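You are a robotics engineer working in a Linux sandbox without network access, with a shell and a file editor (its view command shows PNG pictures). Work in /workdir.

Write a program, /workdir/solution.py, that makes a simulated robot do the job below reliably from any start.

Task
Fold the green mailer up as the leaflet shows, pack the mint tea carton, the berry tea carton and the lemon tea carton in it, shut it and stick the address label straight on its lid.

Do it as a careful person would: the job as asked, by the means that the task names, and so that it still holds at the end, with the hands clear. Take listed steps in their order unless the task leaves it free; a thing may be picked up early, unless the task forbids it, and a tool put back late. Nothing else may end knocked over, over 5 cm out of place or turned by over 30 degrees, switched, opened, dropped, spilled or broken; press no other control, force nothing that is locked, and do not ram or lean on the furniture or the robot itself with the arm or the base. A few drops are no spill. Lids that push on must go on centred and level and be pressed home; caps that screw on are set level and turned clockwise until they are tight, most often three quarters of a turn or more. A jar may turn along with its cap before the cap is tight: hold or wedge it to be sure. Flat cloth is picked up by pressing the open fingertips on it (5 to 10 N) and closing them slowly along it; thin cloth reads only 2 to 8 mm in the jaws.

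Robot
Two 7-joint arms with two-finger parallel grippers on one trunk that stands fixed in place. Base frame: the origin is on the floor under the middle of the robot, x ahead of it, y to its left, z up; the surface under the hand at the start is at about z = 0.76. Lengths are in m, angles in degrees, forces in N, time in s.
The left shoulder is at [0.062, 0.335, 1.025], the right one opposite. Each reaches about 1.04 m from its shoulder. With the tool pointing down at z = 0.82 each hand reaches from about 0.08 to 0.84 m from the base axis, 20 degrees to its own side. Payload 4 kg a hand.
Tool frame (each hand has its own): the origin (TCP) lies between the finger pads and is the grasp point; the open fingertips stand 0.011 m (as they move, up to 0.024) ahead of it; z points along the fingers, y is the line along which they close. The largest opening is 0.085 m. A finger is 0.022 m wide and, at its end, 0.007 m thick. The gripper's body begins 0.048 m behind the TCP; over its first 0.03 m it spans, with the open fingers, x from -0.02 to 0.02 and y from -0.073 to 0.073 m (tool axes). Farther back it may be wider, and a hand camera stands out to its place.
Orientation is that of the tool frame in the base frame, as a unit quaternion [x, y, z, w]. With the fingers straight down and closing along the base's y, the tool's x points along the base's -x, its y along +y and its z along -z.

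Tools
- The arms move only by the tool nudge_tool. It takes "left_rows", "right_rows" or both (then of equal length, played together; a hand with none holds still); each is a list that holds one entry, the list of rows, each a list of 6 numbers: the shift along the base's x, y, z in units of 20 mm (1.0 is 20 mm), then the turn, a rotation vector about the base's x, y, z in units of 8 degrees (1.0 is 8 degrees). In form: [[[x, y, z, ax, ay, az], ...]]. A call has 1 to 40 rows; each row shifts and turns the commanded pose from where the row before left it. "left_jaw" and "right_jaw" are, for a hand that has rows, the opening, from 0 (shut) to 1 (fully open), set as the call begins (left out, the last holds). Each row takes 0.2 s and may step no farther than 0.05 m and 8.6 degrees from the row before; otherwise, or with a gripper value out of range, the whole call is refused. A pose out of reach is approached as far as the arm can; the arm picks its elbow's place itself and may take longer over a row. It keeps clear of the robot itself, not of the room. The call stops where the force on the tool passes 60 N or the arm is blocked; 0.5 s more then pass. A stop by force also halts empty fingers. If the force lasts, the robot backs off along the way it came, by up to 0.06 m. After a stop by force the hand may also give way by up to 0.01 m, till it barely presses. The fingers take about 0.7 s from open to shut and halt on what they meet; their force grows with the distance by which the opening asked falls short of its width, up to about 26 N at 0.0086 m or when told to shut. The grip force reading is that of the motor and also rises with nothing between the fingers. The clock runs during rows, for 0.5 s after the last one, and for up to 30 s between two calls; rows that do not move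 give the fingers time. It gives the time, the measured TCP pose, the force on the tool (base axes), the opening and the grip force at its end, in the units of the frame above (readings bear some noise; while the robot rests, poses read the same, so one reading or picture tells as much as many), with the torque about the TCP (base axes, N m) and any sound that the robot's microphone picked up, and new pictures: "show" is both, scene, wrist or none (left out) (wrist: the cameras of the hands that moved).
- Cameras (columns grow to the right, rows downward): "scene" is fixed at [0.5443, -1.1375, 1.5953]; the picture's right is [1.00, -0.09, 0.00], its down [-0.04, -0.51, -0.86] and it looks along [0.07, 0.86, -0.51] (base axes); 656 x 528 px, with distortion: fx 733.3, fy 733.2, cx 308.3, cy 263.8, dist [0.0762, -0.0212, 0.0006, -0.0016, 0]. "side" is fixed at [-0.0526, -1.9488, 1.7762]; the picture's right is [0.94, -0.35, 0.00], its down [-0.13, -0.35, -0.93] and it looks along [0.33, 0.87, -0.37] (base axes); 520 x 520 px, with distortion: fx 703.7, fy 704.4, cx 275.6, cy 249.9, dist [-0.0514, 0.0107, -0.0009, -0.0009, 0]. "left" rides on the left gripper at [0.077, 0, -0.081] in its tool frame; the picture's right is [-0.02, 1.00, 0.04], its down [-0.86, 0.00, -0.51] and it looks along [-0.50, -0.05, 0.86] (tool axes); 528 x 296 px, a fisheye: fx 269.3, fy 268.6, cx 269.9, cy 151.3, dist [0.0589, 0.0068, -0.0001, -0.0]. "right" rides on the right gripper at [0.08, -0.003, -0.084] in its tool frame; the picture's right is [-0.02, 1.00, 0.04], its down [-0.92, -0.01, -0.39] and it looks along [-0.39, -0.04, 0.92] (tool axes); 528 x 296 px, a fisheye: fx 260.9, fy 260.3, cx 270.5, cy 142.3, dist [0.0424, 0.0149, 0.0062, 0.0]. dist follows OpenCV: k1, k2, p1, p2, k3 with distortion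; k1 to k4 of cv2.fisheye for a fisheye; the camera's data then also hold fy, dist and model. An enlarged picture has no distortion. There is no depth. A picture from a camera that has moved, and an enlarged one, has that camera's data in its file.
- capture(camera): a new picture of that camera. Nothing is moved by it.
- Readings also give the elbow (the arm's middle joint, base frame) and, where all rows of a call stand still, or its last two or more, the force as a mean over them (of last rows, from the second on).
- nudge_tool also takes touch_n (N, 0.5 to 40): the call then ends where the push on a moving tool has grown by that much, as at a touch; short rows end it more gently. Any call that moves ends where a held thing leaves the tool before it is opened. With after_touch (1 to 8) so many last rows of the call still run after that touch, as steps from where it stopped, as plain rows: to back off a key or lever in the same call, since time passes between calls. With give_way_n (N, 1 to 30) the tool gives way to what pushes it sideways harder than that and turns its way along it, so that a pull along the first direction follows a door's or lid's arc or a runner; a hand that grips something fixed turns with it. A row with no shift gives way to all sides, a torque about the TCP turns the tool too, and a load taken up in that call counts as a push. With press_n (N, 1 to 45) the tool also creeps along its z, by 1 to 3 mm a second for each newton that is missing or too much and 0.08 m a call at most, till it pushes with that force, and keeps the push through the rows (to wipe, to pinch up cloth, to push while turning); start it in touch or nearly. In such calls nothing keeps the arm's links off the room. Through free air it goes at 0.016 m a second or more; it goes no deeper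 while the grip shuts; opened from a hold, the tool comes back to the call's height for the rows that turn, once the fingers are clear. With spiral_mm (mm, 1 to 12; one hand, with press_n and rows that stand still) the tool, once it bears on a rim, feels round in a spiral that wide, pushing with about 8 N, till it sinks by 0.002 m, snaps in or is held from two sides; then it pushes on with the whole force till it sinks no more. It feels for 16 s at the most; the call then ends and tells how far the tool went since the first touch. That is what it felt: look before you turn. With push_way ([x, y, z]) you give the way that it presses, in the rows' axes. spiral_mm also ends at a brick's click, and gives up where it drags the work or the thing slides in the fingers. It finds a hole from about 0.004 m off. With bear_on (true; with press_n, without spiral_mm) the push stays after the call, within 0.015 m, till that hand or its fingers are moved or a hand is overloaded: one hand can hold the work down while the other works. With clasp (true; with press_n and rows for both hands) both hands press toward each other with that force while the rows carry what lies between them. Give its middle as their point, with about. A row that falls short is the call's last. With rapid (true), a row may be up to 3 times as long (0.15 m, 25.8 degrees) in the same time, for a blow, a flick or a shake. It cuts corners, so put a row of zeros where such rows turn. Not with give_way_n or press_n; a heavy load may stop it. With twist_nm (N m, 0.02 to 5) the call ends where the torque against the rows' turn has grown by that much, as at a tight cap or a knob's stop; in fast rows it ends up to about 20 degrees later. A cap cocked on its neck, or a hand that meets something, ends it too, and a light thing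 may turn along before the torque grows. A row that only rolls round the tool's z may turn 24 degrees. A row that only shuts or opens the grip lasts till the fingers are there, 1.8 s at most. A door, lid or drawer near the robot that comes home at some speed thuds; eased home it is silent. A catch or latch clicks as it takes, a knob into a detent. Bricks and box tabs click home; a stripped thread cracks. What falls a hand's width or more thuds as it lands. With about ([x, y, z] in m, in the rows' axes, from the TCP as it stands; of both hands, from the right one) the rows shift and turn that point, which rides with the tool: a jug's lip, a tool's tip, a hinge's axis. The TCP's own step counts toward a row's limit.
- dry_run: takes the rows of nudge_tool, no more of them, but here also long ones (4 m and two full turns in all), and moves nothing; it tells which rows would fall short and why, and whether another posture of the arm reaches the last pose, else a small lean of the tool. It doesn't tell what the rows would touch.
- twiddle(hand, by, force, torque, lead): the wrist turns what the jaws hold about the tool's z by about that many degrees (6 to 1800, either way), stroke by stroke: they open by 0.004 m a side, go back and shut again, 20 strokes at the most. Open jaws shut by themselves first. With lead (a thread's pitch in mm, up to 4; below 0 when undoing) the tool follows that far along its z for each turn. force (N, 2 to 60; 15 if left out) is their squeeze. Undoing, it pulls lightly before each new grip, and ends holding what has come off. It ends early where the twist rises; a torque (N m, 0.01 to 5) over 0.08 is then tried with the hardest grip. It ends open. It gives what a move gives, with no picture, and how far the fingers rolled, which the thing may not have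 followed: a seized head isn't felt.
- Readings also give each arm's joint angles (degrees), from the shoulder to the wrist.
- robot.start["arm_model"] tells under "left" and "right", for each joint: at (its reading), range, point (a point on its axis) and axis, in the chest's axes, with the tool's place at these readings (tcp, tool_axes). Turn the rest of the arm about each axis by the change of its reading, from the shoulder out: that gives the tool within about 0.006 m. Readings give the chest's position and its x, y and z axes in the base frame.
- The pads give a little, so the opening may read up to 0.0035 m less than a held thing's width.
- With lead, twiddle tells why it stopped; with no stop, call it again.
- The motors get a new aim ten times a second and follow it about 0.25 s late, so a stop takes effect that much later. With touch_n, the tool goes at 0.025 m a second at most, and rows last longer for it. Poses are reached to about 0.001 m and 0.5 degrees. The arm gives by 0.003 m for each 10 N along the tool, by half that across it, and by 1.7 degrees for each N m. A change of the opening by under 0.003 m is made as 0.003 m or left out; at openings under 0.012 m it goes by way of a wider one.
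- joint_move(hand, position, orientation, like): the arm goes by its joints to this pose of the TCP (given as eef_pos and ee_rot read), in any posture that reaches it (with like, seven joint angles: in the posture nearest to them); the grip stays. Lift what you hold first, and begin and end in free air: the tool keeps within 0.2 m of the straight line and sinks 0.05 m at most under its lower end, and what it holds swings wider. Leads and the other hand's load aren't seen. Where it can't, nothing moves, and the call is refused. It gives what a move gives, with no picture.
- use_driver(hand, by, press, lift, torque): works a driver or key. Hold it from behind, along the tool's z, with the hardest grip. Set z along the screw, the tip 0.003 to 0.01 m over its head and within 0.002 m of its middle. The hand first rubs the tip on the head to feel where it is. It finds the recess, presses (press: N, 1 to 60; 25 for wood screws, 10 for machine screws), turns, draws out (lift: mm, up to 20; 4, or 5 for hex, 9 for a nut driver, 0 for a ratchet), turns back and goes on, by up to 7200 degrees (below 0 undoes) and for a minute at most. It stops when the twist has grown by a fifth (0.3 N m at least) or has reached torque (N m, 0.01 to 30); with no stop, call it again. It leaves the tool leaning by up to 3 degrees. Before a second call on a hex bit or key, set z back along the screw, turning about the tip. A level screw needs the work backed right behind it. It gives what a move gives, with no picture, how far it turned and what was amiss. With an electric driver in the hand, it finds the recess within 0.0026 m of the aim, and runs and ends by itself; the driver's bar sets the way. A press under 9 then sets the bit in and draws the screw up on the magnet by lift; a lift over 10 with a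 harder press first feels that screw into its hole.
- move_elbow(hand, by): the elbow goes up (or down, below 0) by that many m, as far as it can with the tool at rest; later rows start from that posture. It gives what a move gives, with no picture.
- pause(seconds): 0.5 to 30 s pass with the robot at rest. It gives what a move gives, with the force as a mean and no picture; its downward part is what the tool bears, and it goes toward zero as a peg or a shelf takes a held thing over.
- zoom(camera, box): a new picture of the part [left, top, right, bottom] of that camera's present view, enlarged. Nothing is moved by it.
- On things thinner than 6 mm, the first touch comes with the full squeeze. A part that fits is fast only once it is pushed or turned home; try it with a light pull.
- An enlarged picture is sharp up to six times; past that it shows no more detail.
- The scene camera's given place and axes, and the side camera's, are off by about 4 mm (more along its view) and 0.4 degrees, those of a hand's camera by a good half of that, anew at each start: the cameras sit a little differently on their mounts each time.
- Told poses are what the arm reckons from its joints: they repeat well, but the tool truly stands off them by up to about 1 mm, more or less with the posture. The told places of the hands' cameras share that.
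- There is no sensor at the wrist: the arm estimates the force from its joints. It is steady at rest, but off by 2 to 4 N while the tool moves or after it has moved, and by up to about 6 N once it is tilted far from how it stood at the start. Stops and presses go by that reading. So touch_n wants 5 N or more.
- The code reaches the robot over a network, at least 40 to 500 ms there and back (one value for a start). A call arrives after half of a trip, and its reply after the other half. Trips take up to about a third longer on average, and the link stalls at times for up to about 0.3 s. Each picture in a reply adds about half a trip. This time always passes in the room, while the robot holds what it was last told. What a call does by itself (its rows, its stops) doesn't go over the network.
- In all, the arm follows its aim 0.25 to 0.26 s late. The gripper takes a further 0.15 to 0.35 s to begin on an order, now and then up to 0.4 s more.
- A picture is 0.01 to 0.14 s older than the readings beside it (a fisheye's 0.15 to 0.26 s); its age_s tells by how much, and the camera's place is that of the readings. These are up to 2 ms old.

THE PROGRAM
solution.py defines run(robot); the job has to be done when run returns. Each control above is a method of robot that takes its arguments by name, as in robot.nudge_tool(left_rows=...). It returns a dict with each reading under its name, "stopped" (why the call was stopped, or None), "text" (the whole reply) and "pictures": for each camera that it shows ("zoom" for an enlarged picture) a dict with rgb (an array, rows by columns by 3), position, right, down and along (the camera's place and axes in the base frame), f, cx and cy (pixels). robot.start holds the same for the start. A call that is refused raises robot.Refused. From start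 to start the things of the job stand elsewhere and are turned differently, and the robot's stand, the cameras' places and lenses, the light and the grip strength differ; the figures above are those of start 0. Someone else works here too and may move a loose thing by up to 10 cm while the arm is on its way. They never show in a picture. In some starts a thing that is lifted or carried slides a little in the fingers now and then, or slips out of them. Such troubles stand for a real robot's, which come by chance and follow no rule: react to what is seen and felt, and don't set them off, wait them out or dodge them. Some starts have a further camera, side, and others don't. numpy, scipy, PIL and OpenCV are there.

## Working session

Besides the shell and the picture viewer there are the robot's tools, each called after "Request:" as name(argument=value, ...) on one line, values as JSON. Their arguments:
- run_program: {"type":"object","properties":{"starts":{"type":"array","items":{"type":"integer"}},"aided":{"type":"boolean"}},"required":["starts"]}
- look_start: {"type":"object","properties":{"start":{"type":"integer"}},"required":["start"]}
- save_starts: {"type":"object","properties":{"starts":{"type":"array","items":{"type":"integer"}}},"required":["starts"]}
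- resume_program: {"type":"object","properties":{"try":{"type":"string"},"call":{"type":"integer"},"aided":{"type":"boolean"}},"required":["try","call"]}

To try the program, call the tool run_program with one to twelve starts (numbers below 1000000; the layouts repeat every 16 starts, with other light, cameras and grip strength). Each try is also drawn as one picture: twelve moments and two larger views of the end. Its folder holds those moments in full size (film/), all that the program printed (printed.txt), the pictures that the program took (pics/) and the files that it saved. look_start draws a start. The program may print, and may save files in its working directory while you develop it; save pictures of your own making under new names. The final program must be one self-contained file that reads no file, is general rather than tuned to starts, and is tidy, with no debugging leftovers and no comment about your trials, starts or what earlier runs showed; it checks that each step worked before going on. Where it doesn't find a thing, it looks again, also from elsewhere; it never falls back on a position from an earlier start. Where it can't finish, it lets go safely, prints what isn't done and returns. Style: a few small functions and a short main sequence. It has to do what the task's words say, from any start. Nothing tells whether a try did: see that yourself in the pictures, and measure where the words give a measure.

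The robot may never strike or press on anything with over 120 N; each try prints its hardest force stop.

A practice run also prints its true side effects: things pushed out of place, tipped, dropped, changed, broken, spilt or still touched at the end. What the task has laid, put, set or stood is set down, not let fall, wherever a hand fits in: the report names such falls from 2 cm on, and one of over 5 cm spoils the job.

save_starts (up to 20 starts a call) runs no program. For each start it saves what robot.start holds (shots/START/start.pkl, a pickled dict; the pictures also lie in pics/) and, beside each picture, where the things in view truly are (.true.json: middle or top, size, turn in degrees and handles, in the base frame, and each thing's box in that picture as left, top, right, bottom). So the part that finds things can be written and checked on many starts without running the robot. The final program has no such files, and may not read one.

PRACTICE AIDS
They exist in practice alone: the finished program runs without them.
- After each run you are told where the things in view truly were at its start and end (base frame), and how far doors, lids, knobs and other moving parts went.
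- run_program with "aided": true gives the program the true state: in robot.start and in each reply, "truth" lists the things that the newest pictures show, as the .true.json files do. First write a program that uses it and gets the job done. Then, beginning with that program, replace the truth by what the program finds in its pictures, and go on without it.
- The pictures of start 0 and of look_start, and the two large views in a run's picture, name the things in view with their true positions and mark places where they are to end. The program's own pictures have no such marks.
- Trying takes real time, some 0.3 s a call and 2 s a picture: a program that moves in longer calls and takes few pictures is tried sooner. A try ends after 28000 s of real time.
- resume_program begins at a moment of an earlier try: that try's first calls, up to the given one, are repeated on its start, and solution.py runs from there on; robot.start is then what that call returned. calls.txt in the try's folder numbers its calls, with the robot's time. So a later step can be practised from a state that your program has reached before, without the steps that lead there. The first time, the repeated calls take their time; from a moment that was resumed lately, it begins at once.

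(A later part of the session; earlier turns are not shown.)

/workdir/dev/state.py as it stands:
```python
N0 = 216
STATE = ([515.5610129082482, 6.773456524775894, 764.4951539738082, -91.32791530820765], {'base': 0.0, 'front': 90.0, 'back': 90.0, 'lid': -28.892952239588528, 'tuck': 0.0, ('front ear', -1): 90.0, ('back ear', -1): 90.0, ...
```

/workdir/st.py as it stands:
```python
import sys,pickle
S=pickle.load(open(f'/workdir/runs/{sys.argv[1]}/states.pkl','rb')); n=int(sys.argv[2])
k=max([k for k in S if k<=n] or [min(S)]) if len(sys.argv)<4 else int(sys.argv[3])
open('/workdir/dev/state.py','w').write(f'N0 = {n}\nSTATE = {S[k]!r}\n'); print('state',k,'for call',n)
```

```bash
cd /workdir && wc -l src/*.py && cat mk.sh && cat strip.py
```

```text
   74 src/10_geom.py
  148 src/20_arms.py
   45 src/30_model.py
  259 src/40_vision.py
  215 src/45_common.py
  327 src/50_fold.py
  212 src/60_pack.py
   24 src/70_main.py
 1304 total
#!/bin/bash
# mk.sh EXP [TRY CALL [STATEKEY]]
cd /workdir
if [ -n "$2" ]; then python3 st.py $2 $3 $4; else echo "STATE = None" > dev/state.py; fi
cat src/*.py dev/dbg.py dev/state.py dev/$1.py > solution.py; python3 -m py_compile solution.py
"""builds the final program (src/*.py without the debug calls) into the file named"""
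import glob, re, sys, ast
src = ''.join(open(f).read() for f in sorted(glob.glob('/workdir/src/*.py')))
lines = src.split('\n')
cuts = [n for n in ast.walk(ast.parse(src)) if isinstance(n, ast.Expr) and isinstance(n.value, ast.Call) and getattr(n.value.func, 'id', '') in ('note', 'seen', 'log', 'snap')]
for n in sorted(cuts, key=lambda n: (-n.lineno, -n.col_offset)):
    assert n.lineno == n.end_lineno
    l = lines[n.lineno - 1]; assert not l[n.end_col_offset:].strip(), l
    rest = l[:n.col_offset].rstrip().rstrip(';')
    if rest.strip(): lines[n.lineno - 1] = rest
    else: del lines[n.lineno - 1]
out = '\n'.join(lines); ast.parse(out)
open(sys.argv[1], 'w').write(out); print(len(lines), 'lines')
```

```bash
cd /workdir && cat src/60_pack.py
```

```text
def over_carton(carton, height):
    """The left hand with its fingertips `height` above a carton's top, closing across its width."""
    heading = wrap(place_of(carton)[3], bearing(carton[:3, 3] - shoulder(LEFT)) - 72, 180)
    return within_reach(LEFT, tool(carton[:3, 3] + height * Z, -Z, np.array([cos(heading), sin(heading), 0]), (0, 0, fingertip(55))))


def spot_carton(name, views, guess, reach):
    """The pose and width of a carton, found by the panel on its top or, if it has turned over, by its colour."""
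    for colour, shape, needed, ratio in ((CARTONS[name], CARTON_PANEL, 0.5, 0.68), (UNDERSIDES[name], CARTON, 0.7, 0.63)):
        pose, size, agreement = find_block(views, colour, shape, guess, reach, (2, 3))
        seen(name + ' tea carton', views, block_faces(pose, *size, 0), agreement, pose, size)
        if agreement > needed:
            return pose, size[0] * ratio
    return None, None


def stack_top(layer):
    return box.pose @ shift(0, 8, 20 + 17 * layer)


def aside(carton):
    """How far a carton lies to the right of the mailer's middle."""
    return apply(np.linalg.inv(box.pose), carton[:3, 3])[0]


def inside(carton):
    return np.linalg.norm((carton - box.pose)[:2, 3]) < 75


def find_carton(name, layer):
    """Searches the table and the mailer for a carton and ends with the left hand right above it."""
    for x, y, yaw in ((540, 330, -90), (540, 200, -90), (520, 85, 0), (520, 0, 0), (660, 400, -90), (420, 400, -90)):
        guess = placed(x, y + box.pose[1, 3], box.table + 25, yaw)
        for height, reach in ((200, 270 if yaw else 132), (100, 132), (100, 132), (100, 132)):
            arms.travel({LEFT: over_carton(guess, height)}, box.table + (260 if height > 100 else 150), jaw=85)
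            pose, width = spot_carton(name, arms.look(LEFT), guess, reach)
            if pose is None:
                break
            if height == 100 and apart(pose, guess) < 20:
                return pose, width
            guess = placed(*pose[:2, 3], stack_top(layer)[2, 3] if inside(pose) else box.table + 24, place_of(pose)[3])
    raise Unfinished(f"the {name} tea carton was not found")


def slide_carton(carton, *offsets):
    """Draws a carton by its top through these level offsets."""
    arms.move(LEFT, [shift(14 * unit(offsets[0])) @ over_carton(carton, height) for height in [60] * 5 + [20]], jaw=0)
    arms.exits[LEFT] = None, [(0, 0, -90)]
    rise(LEFT, -60, stride=1.5, touch_n=6)
    arms.move(LEFT, [shift(offset - Z) @ arms.pose(LEFT) for offset in (0, *offsets)], stride=4); note('shuffled', local(LEFT)[:3, 3])
    let_go(LEFT)


def make_room(carton):
    """Slides a carton away from the mailer's side wall, or else to and fro between its neighbours."""
    if abs(aside(carton)) < 165:
        slide_carton(carton, (175 * np.sign(aside(carton)) - aside(carton)) * box.pose[:3, 0])
    else:
        slide_carton(carton, *np.outer((18, -18, 0), carton[:3, 1]))


def pick_carton(name, layer):
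    """Grips a carton; one that has slipped into the mailer is drawn toward the middle instead."""
    let_go(LEFT)
    carton, width = find_carton(name, layer)
    if inside(carton):
        limit = (25 if layer else 60) * (X + Y)
        return slide_carton(carton, np.clip((stack_top(layer) - carton)[:3, 3], -limit, limit))
    arms.move(LEFT, [over_carton(carton, 40)] * 4 + [over_carton(carton, 8)], jaw=width + 8)
    arms.exits[LEFT] = width + 8, [(0, 0, -90)]
    arms.move(LEFT, [over_carton(carton, -26)], stride=2, touch_n=6)
    depth = (over_carton(carton, 0) - arms.pose(LEFT))[2, 3]; note('down', depth)
    rise(LEFT, np.clip(depth - 13, 1, 3))
    arms.grip(LEFT, width - 6); note('grasped', width, arms.reading['left_grasp_force'])
    if not arms.holding[LEFT]:
        if depth < 10:
            make_room(carton)
        raise Unfinished(f"the fingers missed the {name} tea carton")


def set_carton(name, layer):
    """Carries a carton over the side wall and lowers it until it rests on the stack."""
    above = tool((0, 4, 112), point=(0, 0, 0))
    rise(LEFT, 30, stride=8)
    box.locate(arms.look(RIGHT))
    if local(LEFT)[0, 3] < -200:
        travel(LEFT, shift(-235, 0, -57) @ above, height=55, stride=20); note('beside')
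        go(LEFT, [shift(-170, 0, 0) @ above, above], stride=20)
    else:
        travel(LEFT, above, height=112, stride=20)
    for v in (-10, 10, 0):
        if not rise(LEFT, 17 * layer - 76, stride=5, touch_n=6):
            go(LEFT, [shift(0, 4, 0) @ local(LEFT)], stride=2)
            rise(LEFT, -50, stride=1.5, touch_n=5)
        note('set', local(LEFT)[:3, 3])
        if local(LEFT)[2, 3] < 78:
            return let_go(LEFT)
        go(LEFT, [above, shift(0, v, 0) @ above], stride=10)
    raise Unfinished(f"the {name} tea carton caught on the mailer's rim")


def stacked(name, layer):
    for u, z in ((0, 138), (-30, 120), (30, 170)):
        travel(LEFT, tool((u, 0, z)), height=140)
        carton, _ = spot_carton(name, arms.look(LEFT), stack_top(layer), 45)
        if carton is not None:
            return apart(carton, stack_top(layer)) < 34
    return False


def pack_carton(name, layer):
    if not arms.holding[LEFT]:
        persist(pick_carton, name, layer)
    if arms.holding[LEFT]:
        set_carton(name, layer)
    if not stacked(name, layer):
        raise Unfinished(f"the {name} tea carton does not lie in its place")


def pack_cartons():
    find_mailer()
    for layer, name in enumerate(CARTONS):
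        persist(pack_carton, name, layer)
    find_mailer()


def spot_label(views, guess, reach):
    pose, size, agreement = find_block(views, white, LABEL, guess, reach, (0.15, 0.5))
    seen('address label', views, block_faces(pose, *size, 0), agreement, pose, size)
    return placed(*pose[:3, 3], wrap(place_of(pose)[3], place_of(guess)[3], 180)) if agreement > 0.5 else None


def find_label():
    """Finds the label from where it stands out against its dark feeder."""
    for side in (280, 200, 360):
        views = [look_from({RIGHT: tool((x, box.home[1] - side, 1020), -Z, Y)})[0] for x in (570, 480)]
        feeder = find_block(views, black, FEEDER, shift(540, box.home[1] - 340, box.table + 60), 210, (1, 1))[0]
        seen('label feeder', views, block_faces(feeder, *FEEDER), 1, feeder)
        for yaw in (-90, -55, -125):
            label, views = placed(*feeder[:2, 3], box.table + 75, yaw) @ shift(0, -55, 0), []
            for back, height in ((140, 70), (112, 40)):
                if label is not None:
                    arms.travel({RIGHT: label @ tool((49, -back, height), leaning(X, 15), -X)}, box.table + 170)
                    views += arms.look(RIGHT)
                    label = spot_label(views, label, 102)
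            if label is not None:
                return label
    raise Unfinished("the address label was not found")


def label_grip(slant, tilt=0):
    """A grip on the corner of the label's free end, in the label's frame."""
    outward = np.array([cos(slant), -sin(slant), 0])
    return tool((13, -23, 0), leaning(outward, 90 - tilt), np.cross(Z, outward))


def pick_label():
    """Peels the label off its feeder and returns the slant of the grip."""
    let_go(RIGHT)
    label = find_label()
    slant = np.clip(place_of(label)[3] + 112, 0, 45)
    grip, back = label @ label_grip(slant, 12), (0, 9, -44)
    arms.travel({RIGHT: grip @ shift(back)}, box.table + 160, jaw=22); note('pre')
    arms.exits[RIGHT] = 22, [back]
    arms.move(RIGHT, [grip], stride=5, touch_n=10)
    arms.grip(RIGHT, 0); note('gripped')
    arms.move(RIGHT, [shift(10 * Z - 25 * label[:3, 1]) @ grip], stride=3); note('peeled')
    if not 0.15 < arms.opening(RIGHT) < 1.5:
        raise Unfinished("the fingers missed the address label")
    return slant


def fingers_on_label(u, v, height):
    return LABEL_PLACE @ tool((u, v, height), -Z, -X)


def label_slip(views, pose):
    """How far the label is seen to have slid from the pose in which the fingers should hold it."""
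    faces = lambda values: block_faces(pose @ placed(*values), *LABEL)
    values, agreement = refine(views, white, faces, np.zeros(4), [5, 5, 1, 8]); seen('address label', views, faces(values), agreement, pose @ placed(*values), values)
    return placed(*values[:2], 0, values[3]) if agreement > 0.6 else np.eye(4)


def lay_label(slant):
    """Brings the label's left edge down on the lid, pins it there and draws the holding fingers out."""
    grip = label_grip(slant)
    laid = LABEL_PLACE @ turn(-Y, 24 + slant / 9, (-25, 0, 0))
    arms.travel({LEFT: lookout(LEFT)}, box.table + 215)
    box.locate(arms.look(LEFT))
    travel(RIGHT, shift(0, 0, 12) @ laid @ grip, height=140); note('shown')
    travel(LEFT, fingers_on_label(-5, 0, 95), height=200, jaw=85)
    laid = laid @ np.linalg.inv(label_slip(arms.look(LEFT), arms.pose(RIGHT) @ np.linalg.inv(grip))) @ grip
    go(RIGHT, [shift(0, 0, 12) @ laid, shift(0, 0, 1.5) @ laid], stride=6); note('laid')
    travel(LEFT, fingers_on_label(-16, 27, 8), jaw=0)
    arms.grip(RIGHT, 8)
    press(LEFT, 12); note('pressed')
    del arms.exits[RIGHT]
    go(RIGHT, [shift(25 * cos(slant), -25 * sin(slant), 4) @ laid, shift(52, 0, 17) @ laid], stride=2); note('out')


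def stick_label():
    lay_label(persist(pick_label))
    for u, v in ((12, 25), (12, 8), (-12, 8), (-12, -8), (12, -8), (12, -25), (-12, -25)):
        let_go(LEFT)
        go(LEFT, [fingers_on_label(u, v, 20), fingers_on_label(u, v, 2)])
        press(LEFT, 12)
    find_mailer()
    label = spot_label(arms.look(*NAME), box.pose @ LABEL_PLACE, 60)
    if label is None or abs(place_of(np.linalg.inv(box.pose) @ label)[3]) > 5:
        raise Unfinished("the address label was not seen straight on the shut lid")
```

```bash
cd /workdir && cat src/10_geom.py src/20_arms.py src/30_model.py src/70_main.py && cat dev/x20.py && cat dev/dbg.py
```

```text
import contextlib
import re

import cv2
import numpy as np
from scipy.spatial.transform import Rotation

LEFT, RIGHT = -1, 1
NAME = {LEFT: "left", RIGHT: "right"}
X, Y, Z = np.eye(3)
TIP, WRIST = 24.0, (0, 0, -309)


def sin(degrees):
    return np.sin(np.radians(degrees))


def cos(degrees):
    return np.cos(np.radians(degrees))


def bearing(vector):
    return np.degrees(np.arctan2(vector[1], vector[0]))


def wrap(degrees, near=0, period=360):
    return (degrees - near + period / 2) % period - period / 2 + near


def unit(vector):
    return np.asarray(vector, float) / np.linalg.norm(vector)


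def shift(*offset):
    pose = np.eye(4)
    pose[:3, 3] = np.ravel(offset)
    return pose


def turn(axis, degrees, about=(0, 0, 0)):
    pose = np.eye(4)
    pose[:3, :3] = Rotation.from_rotvec(unit(axis) * np.radians(degrees)).as_matrix()
    return shift(about) @ pose @ shift(np.negative(about))


def apply(pose, points):
    return np.asarray(points, float) @ pose[:3, :3].T + pose[:3, 3]


def apart(pose, other):
    return np.linalg.norm((pose - other)[:3, 3])


def tool(place, along=-Z, camera=-Y, point=(0, 0, TIP)):
    """The tool pose with its fingers `along`, its camera toward `camera` and its `point` at `place`."""
    z = unit(along)
    x = unit(camera - z * np.dot(camera, z))
    pose = np.eye(4)
    pose[:3, :3] = np.column_stack([x, np.cross(z, x), z])
    return shift(place) @ pose @ shift(np.negative(point))


def fingertip(opening):
    """How far the fingertips stand ahead of the TCP."""
    return np.interp(opening, [0, 30, 51, 70, 85], [24, 23.5, 21, 16, 11])


def leaning(toward, degrees):
    """The direction of the fingers of a hand that leans `toward` a level direction."""
    return -unit(toward) * sin(degrees) - Z * cos(degrees)


def steps(first, last, size):
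    return np.linspace(first, last, int(np.ceil(abs(last - first) / size)) + 1)


class Unfinished(Exception):
    """A step did not work."""


DOWN = Rotation.from_matrix(tool((0, 0, 0), camera=X)[:3, :3])


def lean_and_heading(pose, near):
    """Splits a tool's turn into its lean and the heading of its camera, taken within half a turn of `near`."""
    axis = np.cross(-Z, pose[:3, 2])
    lean = axis / (np.linalg.norm(axis) + 1e-9) * np.arccos(np.clip(-pose[2, 2], -1, 1))
    heading = bearing(Rotation.from_rotvec(-lean).apply(pose[:3, 0]))
    return np.r_[lean, np.radians(wrap(heading, near))]


def row(first, last):
    spin = Rotation.from_matrix(last[:3, :3] @ first[:3, :3].T).as_rotvec(degrees=True)
    return np.r_[(last[:3, 3] - first[:3, 3]) / 20, spin / 8]


def advance(pose, step):
    moved = shift(step[:3] * 20) @ pose
    moved[:3, :3] = Rotation.from_rotvec(step[3:] * 8, degrees=True).as_matrix() @ pose[:3, :3]
    return moved


def shoulder(hand):
    return np.array([62, -335 * hand, 1025])


def wrist_reach(hand, pose):
    return np.linalg.norm(apply(pose, WRIST) - shoulder(hand))


def within_reach(hand, pose):
    """Leans a pose toward the shoulder as far as the arm's length demands."""
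    inward = shoulder(hand) - pose[:3, 3]
    poses = (turn(np.cross(Z, inward), angle, pose[:3, 3]) @ pose for angle in range(45))
    return next((pose for pose in poses if wrist_reach(hand, pose) < 715), pose)


class Arms:
    """Both arms, moved along lists of tool poses, and their cameras."""

    def __init__(self, robot):
        self.robot, self.reading, self.clicks = robot, robot.start, 0
        self.aim = {hand: self.pose(hand) for hand in NAME}
        self.holding, self.exits = {hand: False for hand in NAME}, {}
        self.cameras = {hand: Camera() for hand in NAME}

    def read(self, reply):
        self.reading = reply
        self.clicks += "".join(re.findall("heard:.*", reply["text"])).count("click")

    def pose(self, hand):
        pose = shift(np.multiply(self.reading[NAME[hand] + "_eef_pos"], 1000))
        pose[:3, :3] = Rotation.from_quat(self.reading[NAME[hand] + "_ee_rot"]).as_matrix()
        return pose

    def force(self, hand):
        return np.array(self.reading[NAME[hand] + "_contact_force"])

    def opening(self, hand):
        return self.reading[NAME[hand] + "_gripper_width"] * 1000

    def track(self, paths, stride):
        """Splits the paths into steps that are short enough for one row each."""
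        track = [self.aim]
        for goals in zip(*paths.values()):
            start = track[-1]
            legs = {hand: row(start[hand], goal) for hand, goal in zip(paths, goals)}
            count = int(max(max(np.linalg.norm(leg[:3]) * 20 / stride, np.linalg.norm(leg[3:])) for leg in legs.values()) - 1e-6) + 1
            track += [{hand: advance(start[hand], leg * (n + 1) / count) for hand, leg in legs.items()} for n in range(count)]
        return track[1:]

    def move_both(self, paths, stride=30, jaw=None, loaded=False, **options):
        """Follows the paths together and tells whether a touch ended the motion.

        The rows start from the measured pose, or from the last aim where the hand is `loaded` on purpose."""
        if not loaded:
            self.aim.update({hand: self.pose(hand) for hand in paths})
        if jaw is not None:
            options.update({NAME[hand] + "_jaw": float(min(jaw / 85, 1)) for hand in paths})
            self.holding.update(dict.fromkeys(paths, False))
        track = self.track(paths, stride)
        while track:
            legs = list(zip([self.aim] + track, track[:40]))
            rows = {NAME[hand] + "_rows": [[row(a[hand], b[hand]).tolist() for a, b in legs]] for hand in paths}
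            self.read(self.robot.nudge_tool(**rows, **options))
            stop = self.reading["stopped"]
            self.aim.update({hand: self.pose(hand) for hand in paths} if stop or "press_n" in options else legs[-1][1])
            if stop and "left the tool" in stop:
                if any(self.holding[hand] for hand in paths):
                    self.holding.update(dict.fromkeys(paths, False))
                    raise Unfinished("something slipped out of the fingers")
            elif stop and "touch_n" in options:
                return True
            elif stop or "out of reach" in self.reading["text"] and any(apart(self.aim[hand], self.pose(hand)) > 30 for hand in paths):
                raise Unfinished("a hand could not get where it had to")
            done = int(re.search(r"in row (\d+)", self.reading["text"])[1]) if stop else 40
            track = self.track({hand: [poses[hand] for poses in track[done:]] for hand in paths}, stride)
        return False

    def move(self, hand, path, **options):
        return self.move_both({hand: path}, **options)

    def route(self, hand, goal, height, count=9):
        """The way to a pose: up to `height`, across while the wrist turns within its range, and down."""
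        start = self.pose(hand)
        wound = bearing(start[:3, 3] - shoulder(hand)) + hand * self.reading[NAME[hand] + "_joint angles"][6]
        ends = [np.r_[lean_and_heading(pose, near), pose[:2, 3], max(pose[2, 3], height)] for pose, near in ((start, wound), (goal, 35 * hand))]
        path = []
        for state in np.linspace(*ends, count):
            path.append(shift(state[4:]))
            path[-1][:3, :3] = (Rotation.from_rotvec(state[:3]) * Rotation.from_rotvec(state[3] * Z) * DOWN).as_matrix()
        return [within_reach(hand, pose) for pose in path] + [goal]

    def travel(self, goals, height, **options):
        self.move_both({hand: self.route(hand, goal, height) for hand, goal in goals.items()}, **options)

    def settle(self, hand, pose):
        """Brings the arm at this pose back into its usual posture, from which it drifts whenever the wrist turns."""
        name, azimuth = NAME[hand], bearing(apply(pose, WRIST) - shoulder(hand))
        like = [hand * azimuth - 16, 25, -30, 85, 0, 75, hand * wrap(bearing(pose[:, 0]) - azimuth) - 12]
        position, orientation = (pose[:3, 3] / 1000).tolist(), Rotation.from_matrix(pose[:3, :3]).as_quat().tolist()
        if any(np.abs(np.subtract(self.reading[name + "_joint angles"], like)) > (90, 90, 12, 90, 60, 70, 90)):
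            with contextlib.suppress(self.robot.Refused):
                self.read(self.robot.joint_move(hand=name, position=position, orientation=orientation, like=like))

    def spread_elbows(self):
        """Lowers both elbows outward, so that they stay apart when the hands work close together."""
        for name in NAME.values():
            with contextlib.suppress(self.robot.Refused):
                self.read(self.robot.move_elbow(hand=name, by=1.19 - self.reading[name + "_elbow"][2]))

    def grip(self, hand, opening):
        self.move(hand, [self.aim[hand]], jaw=opening, loaded=True)
        self.holding[hand] = self.opening(hand) > opening + 0.2 and self.reading[NAME[hand] + "_grasp_force"] > 3
        return self.opening(hand)

    def wait(self, seconds):
        self.read(self.robot.pause(seconds=seconds))

    def look(self, *hands):
        self.wait(0.5)
        return [View(self.robot.capture(camera=NAME[hand])["pictures"][NAME[hand]], self.cameras[hand]) for hand in hands]


FRONT, BACK, LID, TUCK = (np.array([0, v, 1.5]) for v in (-54, 54, 122, 226.7))
HUB, WORK_X = np.array([0, 40, 0]), 520
LABEL_PLACE = shift(20, 2, 70)
CARTON, CARTON_PANEL, LABEL, FEEDER = (81, 49, 17), (71, 40, 0), (50, 70, 0), (120, 105, 60)


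def mirrored(half):
    return half + [(-u, v) for u, v in half[::-1]]


def blank():
    """The mailer's panels as they lie flat: name -> (parent, point on the crease, its axis, outline)."""
    panels = {
        "base": (None, None, None, mirrored([(88.2, -54), (88.2, 54)])),
        "front": ("base", FRONT, -X, mirrored([(0, -111.5), (7, -114.5), (10, -121.5), (86.3, -121.5), (86.3, -54)])),
        "back": ("base", BACK, X, mirrored([(86.3, 54), (86.3, 122)])),
        "lid": ("back", LID, X, mirrored([(78, 122), (78, 226.7)])),
        "tuck": ("lid", TUCK, X, mirrored([(72.7, 226.7), (72.7, 268), (69.8, 279), (61.7, 287), (50.7, 290)])),
    }
    sides = {
        "front ear": ("front", 84.8, [(84.8, -57), (135, -57), (135, -104.5), (110, -118), (84.8, -120)]),
        "back ear": ("back", 84.8, [(84.8, 57), (135, 57), (135, 104.5), (110, 118), (84.8, 120)]),
        "outer": ("base", 88.2, [(88.2, -55.5), (156.3, -55.5), (156.3, 55.5), (88.2, 55.5)]),
        "top": ("outer", 156.3, [(156.3, -52), (163, -52), (163, 52), (156.3, 52)]),
        "inner": ("top", 163, [(163, -51.5), (229, -48.3), (229, 48.3), (163, 51.5)]),
        "wing": ("lid", 76.6, [(76.6, 125), (95, 130), (108, 137), (120, 148), (136, 169), (136, 199.5), (76.6, 221)]),
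    }
    for side in NAME:
        for name, (parent, crease, outline) in sides.items():
            parent = parent if parent in panels else (parent, side)
            panels[name, side] = (parent, (side * crease, 0, 1.5), -side * Y, [(side * u, v) for u, v in outline])
    return panels


PANELS = blank()
LOOSE = ["front", "back", "lid", "tuck"] + [(name, side) for name in ("outer", "wing") for side in NAME]


def panel_poses(angles):
    poses = {}
    for name, (parent, crease, axis, _) in PANELS.items():
        poses[name] = poses[parent] @ turn(axis, angles.get(name, 0), crease) if parent else np.eye(4)
    return poses


def withdraw():
    """Sets down whatever is still held and takes the hands away."""
    for hand in NAME:
        with contextlib.suppress(Unfinished, arms.robot.Refused):
            if arms.holding[hand]:
                rise(hand, -120, stride=3, touch_n=6)
            let_go(hand)
            rise(hand, max(0, 215 - local(hand)[2, 3]))


def run(robot):
    global arms, box
    arms, box = Arms(robot), Mailer()
    jobs = [fold_mailer, pack_cartons, shut_mailer, stick_label]
    try:
        while jobs:
            jobs[0]()
            jobs.pop(0)
        print("The mailer is folded, packed, shut and labelled.")
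    except (Unfinished, robot.Refused) as trouble:
        withdraw()
        print(f"Stopped because {trouble}. Not done:", ", ".join(job.__name__.replace("_", " ") for job in jobs))
DROPS = {'mint': -48, 'berry': -36, 'lemon': -70}
def cs(): return ' '.join(rel(n + ' tea carton') for n in DROPS)
_set = set_carton
def set_carton(name, layer):
    u = DROPS[name]
    if u is None: return _set(name, layer)
    DROPS[name] = None
    above = tool((0, 4, 112), point=(0, 0, 0))
    rise(LEFT, 30, stride=8)
    travel(LEFT, shift(-235, 0, -57) @ above, height=55, stride=20)
    go(LEFT, [shift(-170, 0, 0) @ above, shift(u, 0, 0) @ above], stride=20)
    arms.grip(LEFT, 60); arms.wait(1.5); arms.look(LEFT); log('DROPPED', name, u, cs())
    raise Unfinished('dropped')
_room = slide_carton
def slide_carton(*a):
    _room(*a); log('   room', cs())
def main():
    pack_cartons(); log(cs())
import pickle, time, sys
from PIL import Image
np.set_printoptions(precision=1, suppress=True, linewidth=200)
LOG, JLOG = open('log.txt', 'w'), open('joints.txt', 'w')
SHORT = {'front wall': 'F', 'back wall': 'B', 'lid': 'lid', 'tuck flap': 'tuck'}
for _s in ('left', 'right'):
    for _a, _b in (('front ear', 'fe'), ('back ear', 'be'), ('outer wall', 'o'), ('wall top', 't'), ('inner wall', 'i'), ('lid wing', 'w')):
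        SHORT[_s + ' ' + _a] = _s[0].upper() + _b
N0 = 0
class Spy:
    def __init__(s, robot):
        s.r = robot; s.start = robot.start; s.Refused = robot.Refused; s.n = N0; s.last = robot.start; s.hand = 'right'; s.all = {}
        s.truth = {t['name']: t for t in robot.start.get('truth', [])}; s.cams = dict(robot.start.get('pictures') or {})
    def __getattr__(s, name):
        def call(**kw):
            if 'box' in globals(): remember()
            r = getattr(s.r, name)(**kw); s.n += 1
            if 'truth' in r: s.truth = {t['name']: t for t in r['truth']}
            if name in ('nudge_tool', 'pause'): s.all = {}
            s.all.update(s.truth); EVER.update(s.truth)
            if 'clock' in r:
                s.last = r
                if 'left_joint angles' in r: print(s.n, name, f"{r['clock']:.0f}", *[np.round(np.r_[r[h + '_joint angles'], np.multiply(r[h + '_eef_pos'], 1000), r[h + '_contact_force']]).astype(int).tolist() for h in ('left', 'right')], file=JLOG, flush=True)
            for h in ('left', 'right'):
                if h + '_rows' in kw: s.hand = h
            if name not in ('zoom', 'capture'):
                extra = [l[:150] for l in r['text'].split('\n') if not l.startswith(('left_', 'right_', 'left j', 'right j', 'chest', 'clock', 'stops so far')) and 'as much as was asked' not in l]
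                if extra: log('   !', s.n, name, extra)
            return r
        return call
def log(*a): print(*a, file=LOG, flush=True)
def parts(d):
    DONE = {'l': box.angles.get(('inner', LEFT)) and arms.clicks >= 4 or N0 > 200, 'r': box.angles.get(('inner', RIGHT)) and arms.clicks >= 2 or N0 > 200}
    return ' '.join(f"{SHORT.get(k[13:], k)}={t['now']:.0f}" for k, t in sorted(d.items()) if 'now' in t and abs(t['now']) > (7 if k.endswith('ear') else 2.5) and not (k.endswith('ear') and 85 < t['now'] < 95) and not (DONE.get(k[13]) and k.endswith(('r wall', 'top'))))
def boxerr():
    m = spy.truth.get('green mailer')
    if not m or getattr(box, 'pose', None) is None: return ''
    p = apply(np.linalg.inv(box.pose), np.multiply(m['centre'], 1000))
    return f"box({p[0]:.0f},{p[1]:.0f},{p[2]:.0f},{(m['yaw'] - np.degrees(np.arctan2(box.pose[1, 0], box.pose[0, 0])) + 180) % 360 - 180:.0f},t{m['tilt']})"
JR = np.array([[-175, 175], [-126, 126], [-175, 175], [2, 145], [-175, 175], [-117, 117], [-175, 175]])
def joints():
    out = ''
    for h in ('left', 'right'):
        q = np.array(spy.last[h + '_joint angles']); m = np.minimum(q - JR[:, 0], JR[:, 1] - q)
        out += ''.join(f' {h[0]}j{i + 1}={q[i]:.0f}' for i in np.where(m < 10)[0])
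    return out
def note(*a):
    remember()
    h = spy.hand; r = spy.last
    R = box.pose[:3, :3] if getattr(box, 'pose', None) is not None else np.eye(3)
    k = LEFT if h == 'left' else RIGHT
    e = R.T @ (arms.pose(k) - arms.aim[k])[:3, 3]
    f = lambda v: '(' + ','.join(f'{x:.0f}' for x in v) + ')'
    log(f"#{spy.n}", *[f'{x:.1f}' if isinstance(x, float) else x for x in a], h[0], 'F' + f(R.T @ r[h + '_contact_force']), 'e' + f(e), f"w{r[h + '_gripper_width'] * 1000:.1f}", boxerr(), parts(spy.truth), joints())
def keep(name, p):
    Image.fromarray(p['rgb']).save(name + '.png'); pickle.dump((p, {k: v for k, v in spy.last.items() if k != 'pictures'}, spy.truth), open(name + '.pkl', 'wb'))
def snap(name, size=380, at=(0, 20, 80), cam='scene', world=None):
    pic = spy.cams.get(cam) or spy.capture(camera=cam)['pictures'][cam]
    spy.cams[cam] = pic
    P = (apply(box.pose, at) if world is None else np.asarray(world)) / 1000; d = P - pic['position']; z = d @ pic['along']
    c = np.array([pic['cx'] + pic['f'] * (d @ pic['right']) / z, pic['cy'] + pic['f'] * (d @ pic['down']) / z]); h = size / 2000 * pic['f'] / z
    H, W = pic['rgb'].shape[:2]; hw = h * W / H
    r = spy.zoom(camera=cam, box=[int(max(0, c[0] - hw)), int(max(0, c[1] - h)), int(min(W, c[0] + hw)), int(min(H, c[1] + h))])
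    im = r['pictures']['zoom']['rgb'].copy(); cv2.putText(im, f'{spy.n} {name}', (5, 25), 0, 0.9, (255, 0, 0), 2)
    Image.fromarray(im).save(f's{spy.n:03d}_{name}.png')
    allparts()
def allparts(cams=None):
    d = {}; cams = cams or ('scene', 'left' if spy.hand == 'right' else 'right', spy.hand)
    for c in cams:
        spy.capture(camera=c); d.update(spy.truth)
    ALL.update(d); log('      all:', parts(d))
ALL = {}
class Box: pose = None
def true_pose():
    m = spy.truth['green mailer']
    ax = [t['axis'] for k, t in spy.truth.items() if k.endswith('right outer wall')]
    return shift(m['centre'][0] * 1000, m['centre'][1] * 1000, m['foot_top_z'][0] * 1000) @ turn(Z, m['yaw'])
def setup(robot):
    global spy, arms, box
    spy = Spy(robot); arms = Arms(spy); box = Mailer()

real_run = run
def run(robot):
    import traceback
    setup(robot)
    if STATE: restore(STATE)
    try: main()
    except Exception:
        log(traceback.format_exc().strip().split('\n')[-1], [f.name + str(f.lineno) for f in traceback.extract_tb(sys.exc_info()[2])]); snap('fail')
    try: result()
    except Exception as e: log('no result', e)
    pickle.dump(SEEN, open('seen.pkl', 'wb')); pickle.dump(STATES, open('states.pkl', 'wb'))
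def hush():
    try: spy.r.zoom(camera='scene', box=[0, 0, 40, 32])
    except Exception: pass


class Abort(Exception): pass
SEEN = []; STATES = {}
def remember():
    STATES[spy.n] = (place_of(box.pose).tolist(), {k: float(v) for k, v in box.angles.items()}, {h: (c.error.tolist(), c.gains.tolist()) for h, c in arms.cameras.items()}, {h: bool(v) for h, v in arms.holding.items()}, {h: (o, np.array(w).tolist()) for h, (o, w) in arms.exits.items()}, None if box.home is None else [float(v) for v in box.home], arms.clicks)
def restore(st):
    box.pose, box.angles = placed(*st[0]), st[1]; arms.holding = st[3]; arms.exits = st[4]; box.home = st[5]; arms.clicks = st[6]; box.clearance = lambda pose: 50
    for h, (e, g) in st[2].items(): arms.cameras[h].error, arms.cameras[h].gains = np.array(e), np.float32(g)
def short(k): return {'front': 'F', 'back': 'B'}.get(k, k) if isinstance(k, str) else 'LxR'[k[1] + 1] + k[0][0]
def seen(name, views, faces, q, pose, more=''):
    t = spy.all.get('green mailer' if name == 'mailer' else name); e = ''
    if t:
        T = placed(t['centre'][0] * 1000, t['centre'][1] * 1000, t['foot_top_z'][name != 'mailer'] * 1000, t['yaw']); e = place_of(np.linalg.inv(T) @ pose); e[3] = wrap(e[3], 0, 180)
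        e = f"err {e} tilt {t['tilt']}" + ('' if name == 'mailer' else f" size {t['size'][0] * 1000:.0f}x{t['size'][1] * 1000:.0f}")
    if isinstance(more, dict): more = ' '.join(f'{short(k)}={v:.0f}' for k, v in more.items()) + ' | ' + parts(spy.all)
    log(f'#{spy.n} [{len(SEEN)}] see {name[:7]} q={q:.2f}', place_of(pose if name == 'mailer' else np.linalg.inv(box.pose) @ pose), e, more)
    SEEN.append((name, [(v.picture, v.camera.error, v.camera.gains) for v in views], faces, pose, dict(spy.all), dict(box.angles)))

EVER = {}
def rel(name):
    m, t = EVER.get('green mailer'), EVER.get(name)
    if not t: return ''
    T = lambda t, k: placed(t['centre'][0] * 1000, t['centre'][1] * 1000, t['foot_top_z'][k] * 1000, t['yaw'])
    return f"{name[:5]} {place_of(np.linalg.inv(T(m, 0) if m else box.pose) @ T(t, 1)).round()} t{t['tilt']}"
def result():
    if EVER: log('RESULT', *[rel(n) for n in ('mint tea carton', 'berry tea carton', 'lemon tea carton', 'address label')], parts(EVER))
    hush()
```

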